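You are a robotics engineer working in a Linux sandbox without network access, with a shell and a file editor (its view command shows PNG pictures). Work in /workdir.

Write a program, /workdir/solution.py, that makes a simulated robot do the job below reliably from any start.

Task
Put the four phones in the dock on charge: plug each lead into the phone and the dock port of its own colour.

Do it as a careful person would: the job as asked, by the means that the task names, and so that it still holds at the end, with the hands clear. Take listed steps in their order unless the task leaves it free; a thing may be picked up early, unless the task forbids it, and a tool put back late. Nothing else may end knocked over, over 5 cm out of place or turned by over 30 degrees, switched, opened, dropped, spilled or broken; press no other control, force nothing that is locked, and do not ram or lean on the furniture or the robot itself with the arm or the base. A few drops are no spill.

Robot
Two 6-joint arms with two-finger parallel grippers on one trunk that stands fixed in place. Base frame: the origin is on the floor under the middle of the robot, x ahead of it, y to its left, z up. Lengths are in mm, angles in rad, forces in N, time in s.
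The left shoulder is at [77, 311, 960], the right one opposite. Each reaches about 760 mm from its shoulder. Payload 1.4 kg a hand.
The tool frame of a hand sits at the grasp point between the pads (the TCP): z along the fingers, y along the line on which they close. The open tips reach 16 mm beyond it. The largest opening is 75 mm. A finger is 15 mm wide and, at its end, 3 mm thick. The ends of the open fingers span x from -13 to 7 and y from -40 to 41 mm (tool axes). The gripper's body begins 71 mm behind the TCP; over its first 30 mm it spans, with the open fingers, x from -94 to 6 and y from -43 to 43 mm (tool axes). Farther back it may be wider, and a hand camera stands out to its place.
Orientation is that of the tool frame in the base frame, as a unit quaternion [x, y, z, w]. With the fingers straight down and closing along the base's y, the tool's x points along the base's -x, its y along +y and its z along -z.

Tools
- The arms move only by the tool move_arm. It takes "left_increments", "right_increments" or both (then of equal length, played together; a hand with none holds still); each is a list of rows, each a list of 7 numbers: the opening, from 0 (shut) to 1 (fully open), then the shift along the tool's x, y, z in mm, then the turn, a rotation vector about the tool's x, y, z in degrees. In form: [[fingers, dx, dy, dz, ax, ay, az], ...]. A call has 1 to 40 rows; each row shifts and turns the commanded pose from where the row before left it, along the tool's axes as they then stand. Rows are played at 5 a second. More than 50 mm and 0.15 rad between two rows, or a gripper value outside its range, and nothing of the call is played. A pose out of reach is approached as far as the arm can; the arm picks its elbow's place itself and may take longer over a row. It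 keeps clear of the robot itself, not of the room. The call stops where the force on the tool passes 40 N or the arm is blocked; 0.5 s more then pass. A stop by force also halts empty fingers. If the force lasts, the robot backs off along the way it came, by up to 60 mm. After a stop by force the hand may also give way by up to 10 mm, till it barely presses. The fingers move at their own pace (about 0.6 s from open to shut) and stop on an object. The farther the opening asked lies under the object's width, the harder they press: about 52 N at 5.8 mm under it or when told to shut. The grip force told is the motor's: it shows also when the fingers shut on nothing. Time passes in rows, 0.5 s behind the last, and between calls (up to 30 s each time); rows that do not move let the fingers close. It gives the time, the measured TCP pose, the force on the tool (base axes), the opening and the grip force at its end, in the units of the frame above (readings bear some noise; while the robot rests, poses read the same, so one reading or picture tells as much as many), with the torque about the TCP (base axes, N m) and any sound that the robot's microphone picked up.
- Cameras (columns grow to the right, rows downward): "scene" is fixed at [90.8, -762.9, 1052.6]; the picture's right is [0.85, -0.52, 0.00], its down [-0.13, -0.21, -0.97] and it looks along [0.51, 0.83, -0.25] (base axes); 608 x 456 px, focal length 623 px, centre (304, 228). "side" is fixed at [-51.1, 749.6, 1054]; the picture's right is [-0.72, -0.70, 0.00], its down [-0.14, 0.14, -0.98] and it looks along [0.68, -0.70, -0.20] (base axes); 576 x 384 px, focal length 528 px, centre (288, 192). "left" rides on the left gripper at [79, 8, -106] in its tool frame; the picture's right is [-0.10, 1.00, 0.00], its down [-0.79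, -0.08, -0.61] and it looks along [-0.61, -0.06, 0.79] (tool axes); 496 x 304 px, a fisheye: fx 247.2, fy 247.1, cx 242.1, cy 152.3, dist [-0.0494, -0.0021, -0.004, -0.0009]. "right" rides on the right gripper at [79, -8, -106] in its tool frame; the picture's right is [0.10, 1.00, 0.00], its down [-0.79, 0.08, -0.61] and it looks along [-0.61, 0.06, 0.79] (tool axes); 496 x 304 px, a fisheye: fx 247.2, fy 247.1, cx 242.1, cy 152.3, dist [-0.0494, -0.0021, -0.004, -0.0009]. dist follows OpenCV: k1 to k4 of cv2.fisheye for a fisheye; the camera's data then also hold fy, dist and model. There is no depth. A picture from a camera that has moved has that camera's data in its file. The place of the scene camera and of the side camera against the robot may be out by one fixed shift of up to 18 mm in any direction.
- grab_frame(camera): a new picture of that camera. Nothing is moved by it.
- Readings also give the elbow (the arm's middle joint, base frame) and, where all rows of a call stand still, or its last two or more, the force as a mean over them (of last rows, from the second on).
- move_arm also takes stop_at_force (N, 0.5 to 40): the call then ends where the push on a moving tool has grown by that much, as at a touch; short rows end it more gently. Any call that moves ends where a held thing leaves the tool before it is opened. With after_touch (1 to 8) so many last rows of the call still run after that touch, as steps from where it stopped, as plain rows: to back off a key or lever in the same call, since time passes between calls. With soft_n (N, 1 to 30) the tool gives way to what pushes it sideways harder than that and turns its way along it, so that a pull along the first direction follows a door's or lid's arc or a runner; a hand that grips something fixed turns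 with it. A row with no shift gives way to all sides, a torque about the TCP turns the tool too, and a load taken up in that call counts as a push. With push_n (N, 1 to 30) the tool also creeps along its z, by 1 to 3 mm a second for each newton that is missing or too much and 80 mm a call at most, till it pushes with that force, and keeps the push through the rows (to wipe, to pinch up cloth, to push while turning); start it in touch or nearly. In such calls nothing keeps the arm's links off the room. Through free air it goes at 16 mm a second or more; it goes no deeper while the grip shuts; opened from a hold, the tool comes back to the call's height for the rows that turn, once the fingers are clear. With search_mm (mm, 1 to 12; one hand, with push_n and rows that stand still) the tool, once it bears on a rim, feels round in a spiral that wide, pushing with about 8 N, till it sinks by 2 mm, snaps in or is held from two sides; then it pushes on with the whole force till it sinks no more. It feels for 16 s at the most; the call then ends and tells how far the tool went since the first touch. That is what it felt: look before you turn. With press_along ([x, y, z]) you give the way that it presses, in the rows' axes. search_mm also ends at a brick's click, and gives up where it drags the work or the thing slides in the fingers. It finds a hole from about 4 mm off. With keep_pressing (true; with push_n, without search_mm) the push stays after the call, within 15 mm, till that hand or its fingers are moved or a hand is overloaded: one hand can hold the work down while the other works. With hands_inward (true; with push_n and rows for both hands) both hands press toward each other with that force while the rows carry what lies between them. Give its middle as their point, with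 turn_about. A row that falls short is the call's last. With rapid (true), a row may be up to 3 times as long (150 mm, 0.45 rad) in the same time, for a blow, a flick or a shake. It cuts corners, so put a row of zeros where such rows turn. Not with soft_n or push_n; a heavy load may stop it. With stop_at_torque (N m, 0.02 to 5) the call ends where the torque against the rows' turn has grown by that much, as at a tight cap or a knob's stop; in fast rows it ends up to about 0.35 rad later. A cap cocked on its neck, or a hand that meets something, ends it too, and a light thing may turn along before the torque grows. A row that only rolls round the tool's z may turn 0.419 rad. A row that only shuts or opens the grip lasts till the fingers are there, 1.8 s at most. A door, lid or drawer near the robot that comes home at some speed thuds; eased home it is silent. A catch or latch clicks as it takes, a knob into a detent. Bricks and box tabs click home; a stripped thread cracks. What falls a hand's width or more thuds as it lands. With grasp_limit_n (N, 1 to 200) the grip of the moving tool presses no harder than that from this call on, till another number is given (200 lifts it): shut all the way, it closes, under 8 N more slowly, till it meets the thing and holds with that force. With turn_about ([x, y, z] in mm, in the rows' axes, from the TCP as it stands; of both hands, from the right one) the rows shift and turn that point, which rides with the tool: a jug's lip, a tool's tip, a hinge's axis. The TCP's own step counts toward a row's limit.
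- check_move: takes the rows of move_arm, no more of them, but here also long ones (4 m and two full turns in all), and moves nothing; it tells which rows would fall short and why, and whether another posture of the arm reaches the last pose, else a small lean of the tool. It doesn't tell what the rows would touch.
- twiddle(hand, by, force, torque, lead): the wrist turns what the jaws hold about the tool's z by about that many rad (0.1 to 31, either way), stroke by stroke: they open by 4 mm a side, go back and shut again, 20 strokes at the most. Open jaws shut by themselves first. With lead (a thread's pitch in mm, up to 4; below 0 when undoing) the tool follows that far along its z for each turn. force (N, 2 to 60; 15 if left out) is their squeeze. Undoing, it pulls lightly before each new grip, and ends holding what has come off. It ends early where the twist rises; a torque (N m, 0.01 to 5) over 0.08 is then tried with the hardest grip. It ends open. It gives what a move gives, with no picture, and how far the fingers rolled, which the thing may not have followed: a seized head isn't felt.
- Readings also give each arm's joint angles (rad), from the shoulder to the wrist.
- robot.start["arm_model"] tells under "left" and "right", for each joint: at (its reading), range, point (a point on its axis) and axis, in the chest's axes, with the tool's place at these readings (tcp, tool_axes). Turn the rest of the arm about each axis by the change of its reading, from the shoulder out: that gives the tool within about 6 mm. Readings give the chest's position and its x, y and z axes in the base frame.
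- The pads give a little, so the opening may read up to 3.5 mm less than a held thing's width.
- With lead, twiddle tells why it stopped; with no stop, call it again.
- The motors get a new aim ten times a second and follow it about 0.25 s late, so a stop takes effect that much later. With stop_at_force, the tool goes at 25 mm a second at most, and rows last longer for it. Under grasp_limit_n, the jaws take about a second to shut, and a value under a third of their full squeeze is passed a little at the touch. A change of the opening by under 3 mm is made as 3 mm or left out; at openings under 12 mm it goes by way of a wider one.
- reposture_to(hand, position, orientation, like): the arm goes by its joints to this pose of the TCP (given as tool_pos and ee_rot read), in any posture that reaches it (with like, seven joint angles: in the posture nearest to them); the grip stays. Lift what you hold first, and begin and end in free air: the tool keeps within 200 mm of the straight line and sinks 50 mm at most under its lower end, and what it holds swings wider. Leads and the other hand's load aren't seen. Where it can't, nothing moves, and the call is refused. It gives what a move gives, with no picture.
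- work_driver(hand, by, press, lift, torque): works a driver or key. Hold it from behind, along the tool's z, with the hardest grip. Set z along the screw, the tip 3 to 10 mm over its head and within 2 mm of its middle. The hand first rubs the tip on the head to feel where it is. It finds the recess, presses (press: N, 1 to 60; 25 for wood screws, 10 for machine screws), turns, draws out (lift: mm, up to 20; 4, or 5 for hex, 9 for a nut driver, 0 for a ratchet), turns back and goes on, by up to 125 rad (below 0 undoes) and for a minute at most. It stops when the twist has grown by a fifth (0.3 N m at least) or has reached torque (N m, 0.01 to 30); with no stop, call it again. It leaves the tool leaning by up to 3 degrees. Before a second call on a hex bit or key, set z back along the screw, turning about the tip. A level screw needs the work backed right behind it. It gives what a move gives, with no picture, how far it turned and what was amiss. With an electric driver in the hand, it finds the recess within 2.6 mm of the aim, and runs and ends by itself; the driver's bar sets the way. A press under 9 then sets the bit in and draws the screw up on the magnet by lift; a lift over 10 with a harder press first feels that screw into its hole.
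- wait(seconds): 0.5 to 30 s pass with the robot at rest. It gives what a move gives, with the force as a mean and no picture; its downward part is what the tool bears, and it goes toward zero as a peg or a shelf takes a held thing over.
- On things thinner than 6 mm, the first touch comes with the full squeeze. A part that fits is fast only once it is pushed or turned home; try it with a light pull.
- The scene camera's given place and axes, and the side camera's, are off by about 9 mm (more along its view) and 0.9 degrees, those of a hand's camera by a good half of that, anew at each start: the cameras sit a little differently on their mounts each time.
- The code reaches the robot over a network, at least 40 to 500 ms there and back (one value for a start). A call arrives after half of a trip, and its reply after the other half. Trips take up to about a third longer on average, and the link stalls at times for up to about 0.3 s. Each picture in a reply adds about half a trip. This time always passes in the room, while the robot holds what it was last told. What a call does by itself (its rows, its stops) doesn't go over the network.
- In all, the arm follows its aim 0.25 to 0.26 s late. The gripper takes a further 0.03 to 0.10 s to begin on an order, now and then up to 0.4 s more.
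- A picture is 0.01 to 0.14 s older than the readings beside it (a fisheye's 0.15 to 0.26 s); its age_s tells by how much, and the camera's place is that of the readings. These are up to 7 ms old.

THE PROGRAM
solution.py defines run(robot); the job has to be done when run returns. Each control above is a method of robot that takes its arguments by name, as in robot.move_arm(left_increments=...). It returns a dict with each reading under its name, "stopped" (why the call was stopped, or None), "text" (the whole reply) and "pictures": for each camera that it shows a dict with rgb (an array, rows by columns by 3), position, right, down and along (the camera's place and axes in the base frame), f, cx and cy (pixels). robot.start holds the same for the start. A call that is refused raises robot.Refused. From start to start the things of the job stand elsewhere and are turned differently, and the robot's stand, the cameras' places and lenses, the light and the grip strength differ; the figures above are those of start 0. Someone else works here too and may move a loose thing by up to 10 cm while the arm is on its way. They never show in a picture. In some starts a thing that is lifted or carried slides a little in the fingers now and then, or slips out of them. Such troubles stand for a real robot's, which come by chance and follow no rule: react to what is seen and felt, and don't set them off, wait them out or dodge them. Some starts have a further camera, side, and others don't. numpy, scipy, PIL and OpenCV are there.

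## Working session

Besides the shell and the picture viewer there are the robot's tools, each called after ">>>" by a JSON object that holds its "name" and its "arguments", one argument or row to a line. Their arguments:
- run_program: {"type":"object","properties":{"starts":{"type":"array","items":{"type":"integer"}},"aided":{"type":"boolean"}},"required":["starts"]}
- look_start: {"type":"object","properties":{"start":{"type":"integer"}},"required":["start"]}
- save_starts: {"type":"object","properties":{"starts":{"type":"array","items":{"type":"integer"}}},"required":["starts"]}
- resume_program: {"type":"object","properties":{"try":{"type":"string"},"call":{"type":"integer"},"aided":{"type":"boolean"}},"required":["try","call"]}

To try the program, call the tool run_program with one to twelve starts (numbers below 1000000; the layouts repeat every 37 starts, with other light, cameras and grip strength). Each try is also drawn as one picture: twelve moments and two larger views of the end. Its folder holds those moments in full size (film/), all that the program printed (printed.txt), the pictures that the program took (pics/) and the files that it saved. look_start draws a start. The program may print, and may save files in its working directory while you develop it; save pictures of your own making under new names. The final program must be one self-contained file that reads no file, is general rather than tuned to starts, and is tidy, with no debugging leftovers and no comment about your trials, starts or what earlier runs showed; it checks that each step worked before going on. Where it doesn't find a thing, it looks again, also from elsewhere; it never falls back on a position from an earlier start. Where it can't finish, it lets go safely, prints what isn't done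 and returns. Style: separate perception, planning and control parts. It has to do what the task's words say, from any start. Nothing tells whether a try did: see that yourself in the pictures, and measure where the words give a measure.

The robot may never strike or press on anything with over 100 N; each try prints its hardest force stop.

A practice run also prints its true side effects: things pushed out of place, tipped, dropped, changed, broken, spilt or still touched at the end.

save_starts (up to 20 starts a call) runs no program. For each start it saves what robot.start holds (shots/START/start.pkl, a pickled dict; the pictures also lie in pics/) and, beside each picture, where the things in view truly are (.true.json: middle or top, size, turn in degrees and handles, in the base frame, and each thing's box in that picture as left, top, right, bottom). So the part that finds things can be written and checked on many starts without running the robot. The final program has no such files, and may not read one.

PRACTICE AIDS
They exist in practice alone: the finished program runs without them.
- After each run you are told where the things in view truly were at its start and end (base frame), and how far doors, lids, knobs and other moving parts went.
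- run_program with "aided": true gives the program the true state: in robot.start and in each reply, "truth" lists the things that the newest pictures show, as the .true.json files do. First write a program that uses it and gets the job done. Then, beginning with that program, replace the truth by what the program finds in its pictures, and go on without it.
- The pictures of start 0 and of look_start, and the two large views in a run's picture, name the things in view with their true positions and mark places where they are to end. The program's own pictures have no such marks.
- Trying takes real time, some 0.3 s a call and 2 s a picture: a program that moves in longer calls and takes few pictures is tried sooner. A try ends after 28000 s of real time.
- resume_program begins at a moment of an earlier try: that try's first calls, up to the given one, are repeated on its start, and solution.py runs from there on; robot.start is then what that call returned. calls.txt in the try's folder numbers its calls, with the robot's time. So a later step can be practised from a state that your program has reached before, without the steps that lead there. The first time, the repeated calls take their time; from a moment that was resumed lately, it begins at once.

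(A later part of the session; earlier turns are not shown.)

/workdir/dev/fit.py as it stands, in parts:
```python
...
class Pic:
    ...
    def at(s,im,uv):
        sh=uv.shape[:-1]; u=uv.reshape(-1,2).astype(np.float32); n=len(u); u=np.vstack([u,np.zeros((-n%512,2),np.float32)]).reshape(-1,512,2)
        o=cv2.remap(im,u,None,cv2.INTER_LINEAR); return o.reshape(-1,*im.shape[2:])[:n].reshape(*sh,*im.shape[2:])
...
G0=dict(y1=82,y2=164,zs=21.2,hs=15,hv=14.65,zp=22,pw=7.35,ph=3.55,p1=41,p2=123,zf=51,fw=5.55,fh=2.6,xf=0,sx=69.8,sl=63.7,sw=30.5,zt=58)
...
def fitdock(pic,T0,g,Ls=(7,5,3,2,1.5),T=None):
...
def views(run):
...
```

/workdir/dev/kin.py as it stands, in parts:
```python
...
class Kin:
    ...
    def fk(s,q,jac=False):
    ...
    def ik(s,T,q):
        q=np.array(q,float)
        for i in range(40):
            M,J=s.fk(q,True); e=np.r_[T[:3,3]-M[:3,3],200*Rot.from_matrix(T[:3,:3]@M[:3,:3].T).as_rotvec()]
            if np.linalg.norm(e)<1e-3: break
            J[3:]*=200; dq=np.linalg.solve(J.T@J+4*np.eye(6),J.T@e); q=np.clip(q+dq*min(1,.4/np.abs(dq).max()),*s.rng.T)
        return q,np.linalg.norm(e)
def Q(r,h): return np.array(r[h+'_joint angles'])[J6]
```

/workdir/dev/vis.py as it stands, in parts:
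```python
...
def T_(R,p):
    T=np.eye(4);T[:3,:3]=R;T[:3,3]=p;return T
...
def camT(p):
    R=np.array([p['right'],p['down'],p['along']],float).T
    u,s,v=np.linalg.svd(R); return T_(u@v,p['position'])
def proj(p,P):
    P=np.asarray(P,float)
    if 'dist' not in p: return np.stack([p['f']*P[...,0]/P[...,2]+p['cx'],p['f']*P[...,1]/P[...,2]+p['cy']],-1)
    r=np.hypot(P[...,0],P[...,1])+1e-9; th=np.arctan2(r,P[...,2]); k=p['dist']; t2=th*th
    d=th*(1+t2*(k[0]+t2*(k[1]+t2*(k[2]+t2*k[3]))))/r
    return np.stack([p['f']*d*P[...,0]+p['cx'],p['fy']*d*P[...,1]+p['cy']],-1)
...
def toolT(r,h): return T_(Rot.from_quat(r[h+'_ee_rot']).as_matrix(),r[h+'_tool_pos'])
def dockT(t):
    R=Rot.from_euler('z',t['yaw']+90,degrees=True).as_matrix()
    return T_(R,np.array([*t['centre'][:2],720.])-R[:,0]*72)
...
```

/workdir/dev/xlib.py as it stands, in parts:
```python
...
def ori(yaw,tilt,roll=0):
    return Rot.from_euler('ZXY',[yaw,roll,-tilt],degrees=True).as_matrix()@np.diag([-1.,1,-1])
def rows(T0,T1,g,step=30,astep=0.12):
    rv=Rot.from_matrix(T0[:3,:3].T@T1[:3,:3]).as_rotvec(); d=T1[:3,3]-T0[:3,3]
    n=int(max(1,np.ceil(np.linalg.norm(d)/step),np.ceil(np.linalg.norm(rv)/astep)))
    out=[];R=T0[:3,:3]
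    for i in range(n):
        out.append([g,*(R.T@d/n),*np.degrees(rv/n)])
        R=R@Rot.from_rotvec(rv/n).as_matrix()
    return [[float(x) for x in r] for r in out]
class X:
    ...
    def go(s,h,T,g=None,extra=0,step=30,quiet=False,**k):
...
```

View /workdir/v/a.png

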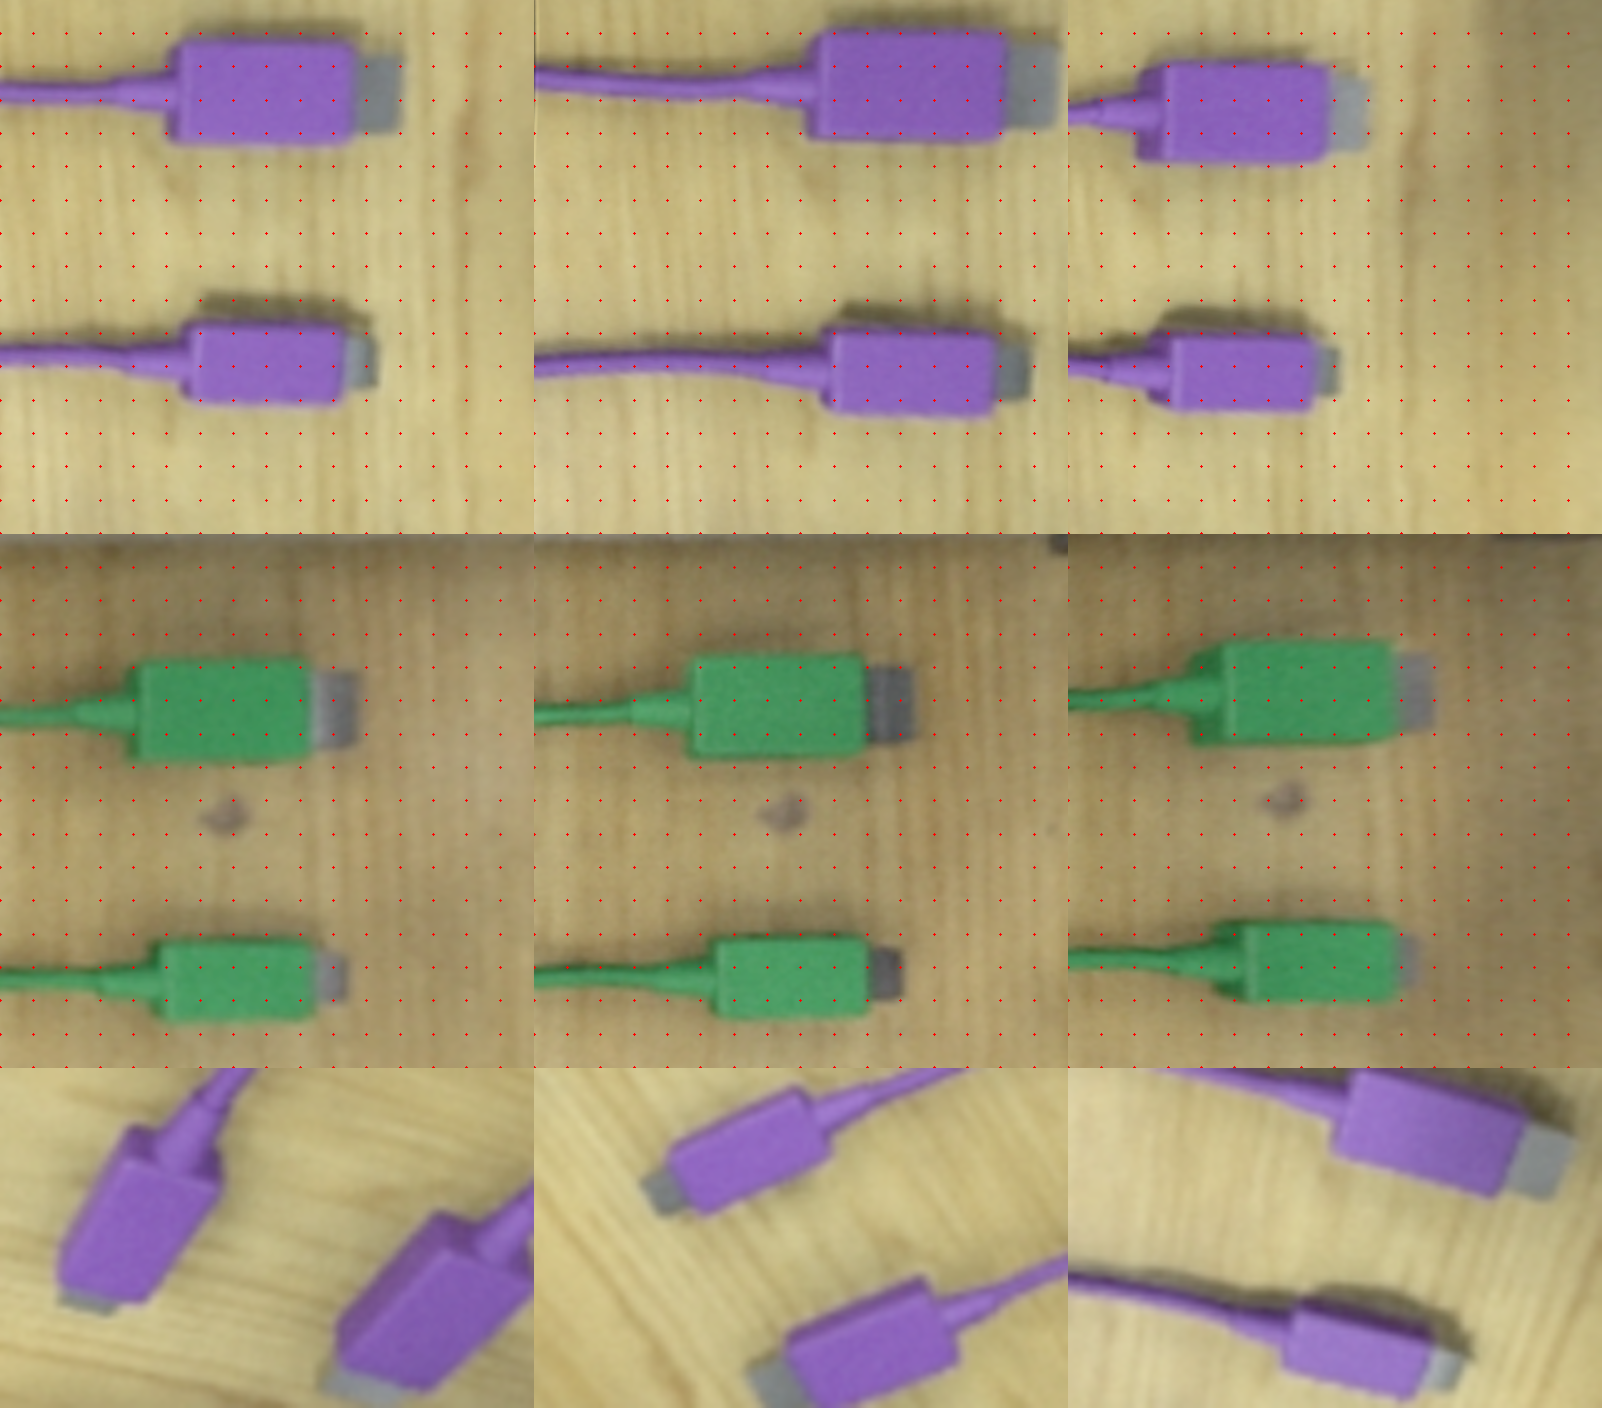

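```bash
cd /workdir; cat > dev/t8.py <<'E'
import sys; sys.path.insert(0,'dev')
from fit import *
from scipy.ndimage import gaussian_filter1d
from scipy.sparse import lil_matrix
np.set_printoptions(precision=2,suppress=True,linewidth=220)
def mount(st,h): return inv(toolT(st,h))@camT(st['pictures'][h])
ms={h:np.array([lgd(mount(pickle.load(open(f'shots/{s}/start.pkl','rb')),h)) for s in range(37)]) for h in('left','right')}
for h in ms: print(h,ms[h].mean(0),ms[h].std(0))
M={h:ex(np.r_[ms[h].mean(0)[:3],np.radians(ms[h].mean(0)[3:])]) for h in ms}
# params: tip thickness, outer vertex(y,z), inner v1 (x,z), inner v2 (x,z)
F0=np.array([3,9.,-6,16,-14,4.])
def fmodel(f,w):
    P=[];Tn=[];N=[]
    for sg in (1,-1):
        V=np.array([[7,f[1],0],[7,f[0],16],[7,0,16],[f[2],0,f[3]],[-16,0,f[5]]]); V[:,1]+=w/2; V[:,1]*=sg
        for i,(ts,n) in enumerate(((np.linspace(.05,.88,8),[0,sg,0]),([.4,.6],[0,0,1]),(np.linspace(.25,.9,4),[0,-sg,0]),(np.linspace(.15,.95,6),[0,-sg,0]))):
            for t in ts: P.append(V[i]+t*(V[i+1]-V[i]));Tn.append((V[i+1]-V[i])/np.linalg.norm(V[i+1]-V[i]));N.append(n)
    return np.array(P),np.array(N,float),np.array(Tn)
def dedges(pic,T,P,N,Tn,L):
    uv=proj(pic.p,ap(T,P)); t=proj(pic.p,ap(T,P+Tn))-uv; n=np.stack([t[:,1],-t[:,0]],1); n/=np.linalg.norm(n,axis=1,keepdims=True)
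    n*=np.sign(((proj(pic.p,ap(T,P+N))-uv)*n).sum(1))[:,None]
    ts=np.arange(-L-3,L+3.01,.5); f=pic.at(pic.rgb,uv[:,None]+ts[None,:,None]*n[:,None]).max(-1)
    g=gaussian_filter1d(f,1.5,axis=1,order=1)*2
    ok=np.zeros_like(g,bool); ok[:,6:-6]=(g[:,6:-6]>=g[:,5:-7])&(g[:,6:-6]>g[:,7:-5])&(f[:,10:-2]>1.4*f[:,2:-10])&(f[:,2:-10]<95)
    sco=np.where(ok,g*np.exp(-.5*(ts/(L*.8))**2),0); i=np.clip(sco.argmax(1),1,len(ts)-2); r=np.arange(len(i))
    a,b,c=g[r,i-1],g[r,i],g[r,i+1]; off=ts[i]+.5*np.clip(.5*(a-c)/np.minimum(a-2*b+c,-1e-6),-1,1)
    return uv+off[:,None]*n,n,sco[r,i]>3
groups=[]
for run in ('005_start10','005_start31','003_start4','005_start29'):
    if run.startswith('003'): continue
    st,TT,vs=views('runs/'+run)
    for h in('left','right'): groups.append([run,h,[(Pic(p),r[h+'_gripper_width']) for c,p,r in vs if c==h and r[h+'_gripper_width']>5]])
for s in range(37):
    st=pickle.load(open(f'shots/{s}/start.pkl','rb'))
    for h in('left','right'): groups.append([s,h,[(Pic(st['pictures'][h]),75.)]])
def Tof(h,v): return inv(M[h]@ex(v*[1,1,1,.01,.01,.01]))
f=F0.copy(); vs=[]
for name,h,pics in groups:
    P,N,Tn=fmodel(f,75); G=np.array([[i,j,k,0,0,0] for i in np.arange(-14,15,1.5) for j in np.arange(-14,15,1.5) for k in np.arange(-27,28,3)])
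    sc=0
    for pic,w in pics[:2]:
        Pc=ap(inv(M[h]),P)[None]-G[:,None,:3]; Nc=N@M[h][:3,:3]; lum=np.log(cv2.GaussianBlur(pic.rgb.max(-1),(0,0),1)+10)
        sc=sc+np.clip(pic.at(lum,proj(pic.p,Pc+1.3*Nc))-pic.at(lum,proj(pic.p,Pc-1.3*Nc)),-.3,.7).sum(1)
    vs.append(G[sc.argmax()].astype(float))
vs=np.array(vs)
for L in (4,3,2,1.5):
    meas=[[dedges(pic,Tof(h,v),*fmodel(f,w),L) for pic,w in pics] for (name,h,pics),v in zip(groups,vs)]
    def part(f,v,g,ms_):
        o=[((proj(pic.p,ap(Tof(g[1],v),fmodel(f,w)[0]))-q)*n).sum(1)[ok] for (pic,w),(q,n,ok) in zip(g[2],ms_)]
        return np.r_[np.concatenate(o),v*[.01,.01,.01,.5,.5,.5]]
    for i in range(len(groups)): vs[i]=least_squares(lambda v:part(f,v,groups[i],meas[i]),vs[i],loss='cauchy',f_scale=.5).x
    r=least_squares(lambda x:np.concatenate([part(x[:6],x[6+6*i:12+6*i],groups[i],meas[i]) for i in range(6)]+[(x[:6]-F0)*.3]),np.r_[f,vs[:6].ravel()],loss='cauchy',f_scale=.5,max_nfev=10); f=r.x[:6]; vs[:6]=r.x[6:].reshape(6,6)
    print(f,np.median(np.abs(r.fun)))
for i,g in enumerate(groups):
    o=part(f,vs[i],g,meas[i])[:-6]
    if i<6 or g[0] in (10,31,29): print(g[0],g[1],vs[i],len(o),np.median(np.abs(o)))
good=[i for i in range(6,len(groups)) if (np.abs(part(f,vs[i],groups[i],meas[i])[:-6])<.6).sum()>32]
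print(len(good),vs[good].mean(0),vs[good].std(0),np.abs(vs[good]).max(0))
pickle.dump({(g[0],g[1]):inv(Tof(g[1],v)) for g,v in zip(groups,vs)},open('v/mounts.pkl','wb'))
E
time python3 dev/t8.py
```

```text
left [  79.51    7.86 -106.75  -28.46  -31.36   91.78] [0.48 0.42 0.32 0.08 0.07 0.06]
right [  79.38   -7.65 -106.45  -30.56  -27.72   81.1 ] [1.08 0.97 0.23 0.09 0.07 0.06]
[ -0.16   3.84  -8.18   8.96 -14.    -2.85] 0.1803515720413087
[  2.38   5.52  -5.19  13.98 -14.     1.77] 0.1725294283725053
[  2.76   5.63  -3.96  15.84 -14.     2.53] 0.13698099277967582
[  2.73   5.61  -4.    15.82 -14.     2.38] 0.12277711706570421
005_start10 left [-0.87  1.78 18.14 -0.47 -0.48  0.25] 467 0.13227924569530433
005_start10 right [-0.37 -1.2   2.86 -1.04  0.47 -0.1 ] 464 0.09785789099272989
005_start31 left [ 7.12 -7.43 13.89 -0.43  0.31 -0.04] 486 0.1265897951717081
005_start31 right [ 2.17 -4.56 -2.16 -0.86 -0.09 -0.26] 479 0.15543983585147847
005_start29 left [ 4.43 -4.79 -2.33  0.54  0.39  0.07] 483 0.10316420577489743
005_start29 right [-5.56 -2.23  5.49  0.65  0.49 -0.1 ] 538 0.14291347429642612
10 left [-1.33  2.13 18.11 -0.17 -0.15  0.13] 40 0.10839803677959803
10 right [-10.23  -4.29  24.62  -0.19   3.75  -2.76] 24 0.17027940020444715
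29 left [ 5.13 -5.35 -2.32  0.12 -0.05  0.16] 40 0.0693375467292524
29 right [-5.56 -3.57  5.43 -0.38  0.46 -0.51] 32 0.17753151766453346
31 left [ 7.14 -6.89 13.79 -0.04  0.32  0.09] 37 0.1096006932377454
31 right [ 1.61 -3.38 -2.37 -0.05  0.25 -0.23] 40 0.07783332310874652
44 [ 0.15 -2.04  0.73 -0.02  0.35  0.12] [3.35 3.46 7.26 0.16 0.48 0.58] [ 7.38 10.78 18.11  0.43  2.64  1.82]
real	0m49.995s
user	0m51.807s
sys	0m0.919s
```

```bash
cd /workdir; cat > dev/t9.py <<'E'
import sys; sys.path.insert(0,'dev')
from fit import *
np.set_printoptions(precision=2,suppress=True,linewidth=220)
Ms=pickle.load(open('v/mounts.pkl','rb'))
data={}
for s in (10,31,29):
    st,TT,vs=views(f'runs/005_start{s}'); D=dockT(TT['charging dock']); D[2,3]+=0
    for h in('left','right'):
        K=Kin(st,h); o=[]; nom=inv(toolT(st,h))@camT(st['pictures'][h]); M=Ms[(f'005_start{s}',h)]
        for c,p,r in vs:
            if c!=h or np.linalg.norm(r[h+'_force'])>9: continue
            pic=Pic(p); tool=pic.T@inv(nom); T0=inv(tool@M)@D; T,m,res=fitdock(pic,T0,G0)
            if (np.abs(res)<.7).sum()>100: o.append((K.ik(tool,Q(r,h))[0],T,K.ik(r['cmd'][h],Q(r,h))[0]-Q(r,h)))
        data[s,h]=(K,D,M,o)
pickle.dump(data,open('v/data.pkl','wb'))
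E
python3 dev/t9.py; cat > dev/t10.py <<'E'
import sys; sys.path.insert(0,'dev')
from fit import *
np.set_printoptions(precision=2,suppress=True,linewidth=220)
data=pickle.load(open('v/data.pkl','rb'))
def grav(K,q):
    T,J=K.fk(q,True); return J[2]/300
for mode in ('tool','joints','joints+tool','joints+tool+sag','joints+tool+sag+back'):
  print(mode)
  for (s,h),(K,D,M,o) in data.items():
    def res(x,pr=True):
        out=[]
        for q,T,dq in o:
            qq=q+x[:6]*.01*('joints' in mode)+('sag' in mode)*x[18:24]*.01*grav(K,q)+('back' in mode)*x[24:30]*.01*np.tanh(dq/.003)
            tool=K.fk(qq)@ex(x[6:12]*[1,1,1,.01,.01,.01]*('tool' in mode)); Dd=D@ex([x[12],x[13],x[14],0,0,x[15]*.01])
            out.append(lgd(inv(tool)@Dd@inv(T)@inv(M))*[1,1,1,3,3,3])
        return np.r_[np.ravel(out),x[:6]*.1,x[6:12]*[.2,.2,.2,.1,.1,.1],x[12:18]*[1,1,3,1,1,1],x[18:]*.3] if pr else np.array(out)/[1,1,1,3,3,3]
    r=least_squares(res,np.zeros(30),loss='soft_l1'); e=res(r.x,False)
    print('  ',s,h[0],len(o),'rms',np.sqrt((e**2).mean(0)),'dq',r.x[:6]*.573,'tool',r.x[6:9],r.x[9:12]*.573,*(['sag',r.x[19:22]*.573] if 'sag' in mode else []),*(['b',r.x[24:]*.573] if 'back' in mode else []))
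E
python3 dev/t10.py
```

```text
tool
   10 l 11 rms [2.19 1.85 1.54 0.6  1.34 0.34] dq [0. 0. 0. 0. 0. 0.] tool [-1.17  3.22  1.46] [-1.    1.19  3.12]
   10 r 13 rms [1.85 3.54 1.94 1.01 0.46 0.5 ] dq [0. 0. 0. 0. 0. 0.] tool [ 1.81 -1.63  2.75] [-0.38  2.94  4.11]
   31 l 11 rms [1.12 0.71 0.8  0.18 0.59 0.11] dq [0. 0. 0. 0. 0. 0.] tool [-0.04 -0.97 -1.76] [-1.37  0.71 -2.27]
   31 r 13 rms [5.76 4.08 4.89 1.26 1.6  0.48] dq [0. 0. 0. 0. 0. 0.] tool [ 1.13 -1.87  3.95] [2.98 2.38 0.33]
   29 l 8 rms [1.96 1.24 1.4  0.4  0.82 0.16] dq [0. 0. 0. 0. 0. 0.] tool [ 1.11  2.15 -1.12] [-1.01  0.41  0.32]
   29 r 2 rms [0.41 0.48 0.81 0.17 0.18 0.03] dq [0. 0. 0. 0. 0. 0.] tool [-0.71 -3.04  0.83] [ 1.08  0.64 -2.64]
joints
   10 l 11 rms [2.26 1.61 1.06 0.44 1.21 0.25] dq [-0.06  0.69 -1.17  2.17  0.3  -2.41] tool [ 0. -0.  0.] [0. 0. 0.]
   10 r 13 rms [1.3  1.15 1.46 0.24 0.26 0.21] dq [-1.69  0.41 -0.22  2.42 -1.8   4.36] tool [-0.  0.  0.] [ 0.  0. -0.]
   31 l 11 rms [1.68 0.47 0.46 0.2  0.35 0.13] dq [ 0.43  0.   -0.61  1.58  1.33  2.72] tool [-0.  0.  0.] [ 0. -0.  0.]
   31 r 13 rms [4.17 2.44 5.85 0.9  1.16 0.31] dq [-0.3   1.85 -3.11  5.11  1.3   1.62] tool [-0. -0. -0.] [ 0.  0. -0.]
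   29 l 8 rms [1.94 1.12 1.44 0.39 0.87 0.16] dq [ 0.11 -0.21  0.04  0.51  0.99 -0.29] tool [-0.  0.  0.] [ 0. -0. -0.]
   29 r 2 rms [0.17 0.45 0.21 0.07 0.12 0.06] dq [-0.07  0.93 -1.31  1.35  0.6  -2.83] tool [ 0. -0. -0.] [ 0. -0. -0.]
joints+tool
   10 l 11 rms [2.25 1.51 1.25 0.42 1.2  0.25] dq [-0.22  1.14 -1.27  2.15  0.25 -1.13] tool [-3.38 -0.29 -1.44] [ 0.25 -0.29  1.44]
   10 r 13 rms [0.88 0.84 1.55 0.27 0.24 0.2 ] dq [-1.73  0.9  -0.24  2.19 -2.25  2.71] tool [-3.12  0.94 -2.03] [ 0.3  -0.43  1.59]
   31 l 11 rms [0.88 0.62 0.59 0.19 0.32 0.13] dq [ 0.57  0.6  -0.61  0.93  1.65  1.67] tool [-1.65 -0.52 -2.98] [ 0.23  0.25 -1.1 ]
   31 r 13 rms [5.03 2.41 5.21 0.9  1.16 0.33] dq [-0.4   2.63 -2.62  4.01  1.23  1.37] tool [-5.64  1.44 -6.28] [-0.14 -0.13 -0.01]
   29 l 8 rms [1.89 1.11 1.43 0.37 0.82 0.15] dq [-0.37  0.09 -0.01  0.48 -0.28 -0.7 ] tool [-0.54  0.81 -1.17] [-1.18 -0.12 -0.12]
   29 r 2 rms [0.02 0.06 0.02 0.01 0.01 0.05] dq [-0.23  0.4  -0.78  1.17  0.26 -1.46] tool [-0.63 -0.08  1.03] [ 0.45  0.06 -1.38]
joints+tool+sag
   10 l 11 rms [2.1  1.39 1.19 0.42 1.22 0.25] dq [-0.3   2.34 -2.71  2.16 -0.17 -1.42] tool [-4.47  0.19 -2.62] [ 0.08 -0.69  1.22] sag [ 0.67 -1.49 -0.19]
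   10 r 13 rms [0.84 0.8  1.62 0.25 0.24 0.2 ] dq [-1.71  0.45 -0.44  2.1  -2.2   2.72] tool [-3.12  0.95 -2.  ] [ 0.27 -0.33  1.58] sag [-0.32 -0.4   0.21]
   31 l 11 rms [0.82 0.64 0.56 0.22 0.26 0.14] dq [ 0.51  1.73 -1.4   1.12  1.5   1.61] tool [-2.06 -0.45 -4.21] [ 0.2  -0.   -1.12] sag [ 0.63 -0.63  0.27]
   31 r 13 rms [4.55 2.48 5.27 0.88 1.12 0.31] dq [-0.23  0.56 -0.87  4.01  1.34  1.47] tool [-3.95  1.28 -3.17] [-0.08  0.19  0.2 ] sag [-0.97  1.7  -1.16]
   29 l 8 rms [2.02 1.15 1.26 0.38 0.74 0.16] dq [-0.16  2.38 -0.11  0.55 -0.27 -1.1 ] tool [-0.8   1.71 -2.47] [-1.19 -0.15 -0.56] sag [2.17 0.06 1.91]
   29 r 2 rms [0.01 0.06 0.02 0.01 0.01 0.05] dq [-0.24  0.4  -0.83  1.18  0.28 -1.43] tool [-0.57 -0.01  0.99] [ 0.42  0.06 -1.42] sag [-0.01 -0.04  0.02]
joints+tool+sag+back
   10 l 11 rms [2.16 1.24 1.17 0.37 1.18 0.25] dq [-0.21  2.07 -2.43  1.99  0.08 -1.44] tool [-3.35  0.36 -2.32] [ 0.06 -0.31  1.06] sag [ 0.53 -1.21  0.06] b [-0.03 -0.    0.    0.02  0.28 -0.02]
   10 r 13 rms [0.83 0.82 1.55 0.23 0.23 0.21] dq [-1.72  0.73 -0.39  2.11 -2.02  2.94] tool [-2.93  1.36 -2.21] [ 0.08 -0.29  1.33] sag [-0.13 -0.31  0.06] b [-0.03 -0.04 -0.01  0.1  -0.1  -0.06]
   31 l 11 rms [0.76 0.6  0.5  0.23 0.25 0.12] dq [ 0.49  1.72 -1.21  1.08  1.48  1.66] tool [-1.84 -0.45 -4.37] [ 0.14  0.06 -1.17] sag [ 0.6  -0.39  0.39] b [-0.07 -0.04  0.01  0.07  0.08  0.07]
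   31 r 13 rms [4.13 1.53 4.84 0.76 0.93 0.4 ] dq [-0.21  0.26  6.46  4.35  2.03  2.58] tool [-3.32  3.91 -3.19] [-0.68  0.33 -0.77] sag [-1.11  9.69 -1.17] b [-0.38  0.04 -0.5   0.09 -0.27  0.01]
   29 l 8 rms [2.12 1.02 1.24 0.37 0.72 0.17] dq [-0.    2.12 -0.19  0.94 -1.14 -0.77] tool [-2.24  1.87 -2.03] [-1.4  -0.59 -1.02] sag [1.69 0.18 0.93] b [-0.28  0.18  0.04  0.01  0.61 -0.98]
   29 r 2 rms [0.01 0.01 0.02 0.   0.   0.  ] dq [-0.15  0.43 -0.81  1.    0.33 -1.6 ] tool [ 0.   -0.4   0.59] [ 0.42  0.16 -1.16] sag [-0.05 -0.03  0.06] b [0.07 0.04 0.09 0.09 0.03 0.01]
```

```bash
cd /workdir; python3 - <<'E'
import json,glob,numpy as np
o=[]
for s in range(37):
    th={}
    for f in glob.glob(f'shots/{s}/pics/*.true.json'):
        for t in json.load(open(f))['things']: th[t['name']]=t
    for c,y in (('yellow',123),('purple',41),('green',-41),('orange',-123)):
        if c+' phone' in th:
            t=th[c+' phone']; a=np.radians(t['yaw']+90); p=np.array(t['centre'][:2])-y*np.array([-np.sin(a),np.cos(a)])-69.5*np.array([np.cos(a),np.sin(a)]); o.append('%d:(%d,%d,%d)'%(s,*p,t['yaw']+90)); break
    else: o.append(f'{s}:?')
print(' '.join(o))
E
cat > solution.py <<'E'
import sys; sys.path.insert(0,'/workdir/dev')
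from xlib import *
from kin import *
def run(robot):
    x=X(robot); h='left'; K=Kin(robot.start,h); A=np.array([7,0,16.]); f=open('out.txt','w')
    x.go('right',T_(ori(0,15),[330,-350,930]),quiet=True)
    x.go(h,T_(ori(0,20),[400,250,820]),quiet=True)
    for tilt,yaw,y,z in ((30,0,250,738),(30,0,100,738),(25,0,100,738),(15,0,100,721),(0,0,100,721),(30,0,100,721),(30,0,100,767),(15,0,100,767),(30,0,100,830),(30,0,0,738),(30,0,500,721),(30,40,100,721),(30,-40,100,721)):
        R=ori(yaw,tilt); T1=T_(R,np.array([380,y,z])-R@A); T2=T_(R,np.array([130,y,z])-R@A)
        r1=rows(x.cmd[h],T1,.3,step=1000,astep=10); r2=rows(T1,T2,.3,step=10)
        t=time.time(); r=robot.check_move(left_increments=r1+r2); print(tilt,yaw,y,z,round(time.time()-t,2),r['text'][:170],file=f)
    x.go(h,T_(ori(0,30),[400,150,860]),quiet=True,extra=3)
    q=K.ik(x.cmd[h],Q(x.r,h))[0]; q0=q.copy()
    for d in [2]*7+[0]*3+[-2]*10+[0]*2+[10,0,-1,-1,-1,-1,-1,-10,0,1,1,1,1,1,1,1,1]:
        q=q+d*.001; r=x.go(h,K.fk(q),quiet=True); qm=K.ik(toolT(r,h),q)[0]
        print(d,np.round((q-q0)[0]*1000),np.round((Q(r,h)-q0)*1000),np.round((qm-q0)*1000,1),toolT(r,h)[:3,3],file=f)
    f.close()
E
```

```text
0:(494,5,-4) 1:(473,70,3) 2:? 3:(371,125,-3) 4:(386,28,-9) 5:(418,55,-1) 6:(369,68,1) 7:? 8:(413,28,-5) 9:? 10:(427,-5,2) 11:(418,-4,8) 12:(421,53,1) 13:? 14:(355,146,-1) 15:(344,47,0) 16:(434,110,3) 17:(408,-45,4) 18:(432,110,4) 19:(467,10,-6) 20:? 21:? 22:(482,-32,-4) 23:? 24:(405,174,-4) 25:? 26:(450,113,-5) 27:(393,19,0) 28:? 29:(346,55,-3) 30:(407,64,3) 31:(485,116,2) 32:? 33:(502,5,2) 34:? 35:(387,109,-3) 36:(399,73,1)
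```

>>> {"name": "run_program", "arguments": {
  "starts": [29]
}}

```text
start 29: the program ran to its end; ended at 42 s after 55 calls; force stops 0; side effects: none; picture: runs/007_start29/film.png
truly, at the start (base frame, mm): yellow lead middle [379.0, 390.0, 722.0]; wide yellow plug middle [466.0, 406.0, 724.0], turned -94.0 degrees; slim yellow plug middle [463.0, 364.0, 724.0], turned -94.0 degrees; purple lead middle [432.0, 286.0, 722.0]; wide purple plug middle [516.0, 313.0, 724.0], turned -86.0 degrees; slim purple plug middle [519.0, 271.0, 724.0], turned -86.0 degrees; green lead middle [351.0, -195.0, 722.0]; wide green plug middle [436.0, -171.0, 724.0], turned -88.0 degrees; slim green plug middle [438.0, -213.0, 724.0], turned -88.0 degrees; orange lead middle [309.0, -321.0, 722.0]; wide orange plug middle [389.0, -286.0, 724.0], turned -80.0 degrees; slim orange plug middle [397.0, -327.0, 724.0], turned -80.0 degrees; orange phone middle [410.0, -70.0, 771.0], turned -93.0 degrees; green phone middle [414.0, 11.0, 771.0], turned -93.0 degrees; purple phone middle [418.0, 93.0, 771.0], turned -93.0 degrees; charging dock middle [419.0, 52.0, 748.0], turned -93.0 degrees
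truly, at the end (base frame, mm): yellow lead middle [379.0, 390.0, 722.0]; wide yellow plug middle [466.0, 406.0, 724.0], turned -94.0 degrees; slim yellow plug middle [463.0, 364.0, 724.0], turned -94.0 degrees; purple lead middle [432.0, 286.0, 722.0]; wide purple plug middle [516.0, 313.0, 724.0], turned -86.0 degrees; slim purple plug middle [519.0, 271.0, 724.0], turned -86.0 degrees; green lead middle [351.0, -195.0, 722.0]; wide green plug middle [436.0, -171.0, 724.0], turned -88.0 degrees; slim green plug middle [438.0, -213.0, 724.0], turned -88.0 degrees; orange lead middle [309.0, -321.0, 722.0]; wide orange plug middle [389.0, -286.0, 724.0], turned -80.0 degrees; slim orange plug middle [397.0, -327.0, 724.0], turned -80.0 degrees; yellow phone middle [422.0, 175.0, 771.0], turned -93.0 degrees; purple phone middle [418.0, 93.0, 771.0], turned -93.0 degrees; charging dock middle [419.0, 52.0, 748.0], turned -93.0 degrees; green phone middle [414.0, 11.0, 771.0], turned -93.0 degrees
```

```bash
cd /workdir; cat runs/007_start29/out.txt | cut -c1-200
```

```text
30 0 250 738 0.3 left hand would fall short: row 8, 9, 10, 11, 12, 13, 14, 15, 16, 17, 18, 19, 20, 21, 22, 23, 24, 25, 26 (row 8: the arm would meet the robot's body; short by 6.0 mm and 
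30 0 100 738 0.2 left hand would fall short: row 8, 9, 10, 11, 12, 13, 14, 15, 16, 17, 18, 19, 20, 21, 22, 23, 24, 25, 26 (row 8: the arm would meet the robot's body; short by 6.0 mm and 
25 0 100 738 0.2 left hand would fall short: row 9, 10, 11, 12, 13, 14, 15, 16, 17, 18, 19, 20, 21, 22, 23, 24, 25, 26, 27 (row 9: the arm would meet the robot's body; short by 6.0 mm and
15 0 100 721 0.18 left hand would fall short: row 11, 12, 13, 14, 15, 16, 17, 18, 19, 20, 21, 22, 23, 24, 25, 26, 27 (row 11: the arm would meet the robot's body; short by 8.0 mm and 0.0 r
0 0 100 721 0.15 left hand would fall short: row 14, 15, 16, 17, 18, 19, 20, 21, 22, 23, 24, 25, 26 (row 14: the arm would meet the robot's body; short by 8.0 mm and 0.0 rad; no clear pos
30 0 100 721 0.2 left hand would fall short: row 8, 9, 10, 11, 12, 13, 14, 15, 16, 17, 18, 19, 20, 21, 22, 23, 24, 25, 26 (row 8: the arm would meet the robot's body; short by 6.0 mm and 
30 0 100 767 0.19 left hand would fall short: row 8, 9, 10, 11, 12, 13, 14, 15, 16, 17, 18, 19, 20, 21, 22, 23, 24, 25, 26 (row 8: the arm would meet the robot's body; short by 6.0 mm and 
15 0 100 767 0.11 left hand would fall short: row 22, 23, 24, 25, 26, 27 (row 22: the arm would meet the robot's body; short by 11.0 mm and 0.0 rad; no clear posture reaches the last pose 
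30 0 100 830 0.11 left hand would fall short: row 22, 23, 24, 25, 26 (row 22: the arm would meet the robot's body; short by 11.0 mm and 0.0 rad; no clear posture reaches the last pose from
30 0 0 738 0.19 left hand would fall short: row 8, 9, 10, 11, 12, 13, 14, 15, 16, 17, 18, 19, 20, 21, 22, 23, 24, 25, 26 (row 8: the arm would meet the robot's body; short by 8.0 mm and 
30 0 500 721 0.08 every row is in reach
30 40 100 721 0.17 left hand would fall short: row 11, 12, 13, 14, 15, 16, 17, 18, 19, 20, 21, 22, 23, 24, 25, 26, 27 (row 11: the arm would meet the robot's body; short by 9.0 mm and 0.0 r
30 -40 100 721 0.16 left hand would fall short: row 12, 13, 14, 15, 16, 17, 18, 19, 20, 21, 22, 23, 24, 25, 26, 27 (row 12: the arm would meet the robot's body; short by 8.0 mm and 0.0 rad; 
2 2.0 [ 1.  0.  2.  1. -1. -1.] [ 0.   1.6  1.8 -0.3 -1.9 -1.2] [399.2 150.1 858.9]
2 4.0 [ 3.  4.  2.  3.  2. -1.] [ 3.4  3.3  3.1  0.9  1.2 -2.3] [398.1 149.9 857.9]
2 6.0 [ 6.  4. 12. -6.  2. -1.] [ 5.6  3.1 14.9 -7.7  3.2 -0.2] [395.9 150.4 855.2]
2 8.0 [10.  6. 11. -1.  7.  4.] [ 9.2  6.9 10.3 -0.8  6.8  3.4] [395.3 149.7 854.8]
2 10.0 [10.  9. 11.  8.  7. 11.] [ 9.3  8.5 12.2  7.1  5.5 11.4] [392.8 150.4 853.1]
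2 12.0 [13. 11. 14.  6. 11. 11.] [12.2 10.7 15.1  6.   9.1 11.9] [391.7 150.4 851.7]
2 14.0 [15. 11. 16.  8. 14. 11.] [13.2 11.1 18.4  5.8 11.8 10.6] [390.7 151.1 850.7]
0 14.0 [15. 11. 16.  8. 14. 11.] [13.4 11.3 18.1  5.9 11.9 10.9] [390.7 151.  850.7]
0 14.0 [15. 11. 16.  8. 14. 11.] [13.4 11.3 18.1  5.9 11.9 10.9] [390.7 151.  850.7]
0 14.0 [15. 11. 16.  8. 14. 11.] [13.7 11.4 17.9  6.  12.  11.1] [390.7 150.9 850.7]
-2 12.0 [12. 13. 14.  8. 13. 11.] [12.4 13.5 14.3  8.4 13.7 11.6] [391.5 151.3 850.9]
-2 10.0 [10. 11. 11.  6.  9. 11.] [ 9.1 11.  12.7  5.   7.2 10.9] [393.  150.7 852.3]
-2 8.0 [ 8.  9.  7. 10.  7. 11.] [ 7.3  9.1  8.3  9.3  7.7 10.9] [394.  151.  853.9]
-2 6.0 [ 8.  2. 12. -1.  7.  4.] [ 6.5  1.5 13.8 -1.6  5.5  4.7] [395.2 150.6 855.7]
-2 4.0 [8. 4. 5. 3. 7. 4.] [6.5 2.7 5.2 3.1 4.5 4.6] [396.8 149.6 857.4]
-2 2.0 [ 5. -3.  7. -1.  2.  6.] [ 3.4 -1.6  7.9  0.8  0.9  4.1] [397.  150.1 858.2]
-2 0.0 [ 1. -1. -2.  3. -0.  4.] [ 0.4 -0.3 -2.5  4.6  0.   2.7] [399.8 149.8 860.5]
-2 -2.0 [ 3. -3.  0. -1.  6.  4.] [ 2.4 -2.4 -0.1 -0.1  5.7  4.8] [400.3 149.7 861. ]
-2 -4.0 [-2. -5.  0. -4. -5. -3.] [-1.9 -4.7 -1.5 -1.2 -4.8 -3.7] [401.1 149.5 862.1]
-2 -6.0 [ -2.  -8.   0. -11.  -5.  -3.] [ -3.9  -9.9   3.7 -13.3  -6.5  -4.6] [402.6 149.3 863.3]
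0 -6.0 [ -4.  -8.   0. -11.  -5.  -5.] [ -4.7  -9.3   2.3 -11.7  -4.6  -3.7] [402.9 149.8 863.4]
0 -6.0 [ -4.  -8.   0. -11.  -5.  -5.] [ -4.8  -9.    1.9 -11.7  -4.7  -3.8] [403.  149.8 863.4]
10 4.0 [ 3. -5. 16. -6.  2. -3.] [ 2.4 -5.4 16.4 -6.2  1.8 -3.7] [396.3 151.4 857.6]
0 4.0 [ 3. -5. 16. -6.  2. -3.] [ 2.5 -5.7 16.7 -6.2  1.8 -3.6] [396.2 151.4 857.6]
-1 3.0 [ 3. -3.  9. -4.  2. -3.] [ 2.4 -4.4 10.9 -4.3  0.8 -3.8] [397.5 150.6 858.7]
-1 2.0 [ 5. -3.  9. -2.  2. -3.] [ 2.9 -3.9  8.9 -2.7  1.  -3.3] [397.7 150.3 859. ]
-1 1.0 [ 5.  0.  2. -1.  2. -3.] [ 3.4  0.2  1.8  0.4  1.3 -2.8] [398.9 149.5 859.4]
-1 0.0 [ 1.  2. -3.  1.  2. -3.] [ 1.3  2.1 -2.7  0.9  1.5 -3.2] [400.4 149.7 860. ]
-1 -1.0 [-2. -5.  2. -2. -3. -3.] [-2.4 -5.8  4.  -3.4 -6.  -3.6] [399.9 150.1 861. ]
-10 -11.0 [ -7. -10. -12.  -4.  -7.  -7.] [ -9.1  -9.4 -11.   -4.9  -8.5  -7.9] [406.1 149.5 866.8]
0 -11.0 [ -9. -10. -12.  -4.  -7.  -7.] [ -9.1  -9.4 -11.   -4.9  -8.5  -7.9] [406.1 149.5 866.8]
1 -10.0 [ -7. -10. -10.  -4.  -7.  -7.] [ -7.5  -9.  -11.1  -4.9  -7.7  -6.4] [405.9 149.  866.7]
1 -9.0 [ -7. -10.  -7.  -9.  -7.  -7.] [-7.9 -9.  -7.8 -8.2 -7.9 -6.8] [405.6 149.3 866. ]
1 -8.0 [ -6. -10.  -5.  -9.  -7.  -7.] [-6.9 -8.2 -4.8 -9.8 -8.9 -7.4] [404.7 149.2 864.9]
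1 -7.0 [ -4. -12.  -2.  -9.  -8.  -7.] [-5.4 -9.8 -2.3 -7.7 -7.2 -5.9] [403.5 149.4 864.6]
1 -6.0 [ -4. -12.  -2.  -9.  -7.  -7.] [ -5.2 -10.1  -1.9  -7.8  -7.1  -5.8] [403.4 149.4 864.6]
1 -5.0 [ -4. -10.   2. -13.  -7.  -7.] [ -4.8  -9.3   1.1 -11.6  -6.9  -5.5] [403.1 149.4 863.7]
1 -4.0 [-2. -5. -2. -8. -3. -7.] [-2.1 -6.1 -0.2 -9.8 -3.8 -7.2] [402.7 149.1 862.9]
1 -3.0 [-1. -7.  5. -9. -3. -7.] [ -2.2  -6.5   5.8 -10.6  -3.9  -6.8] [401.  150.  861.3]
```

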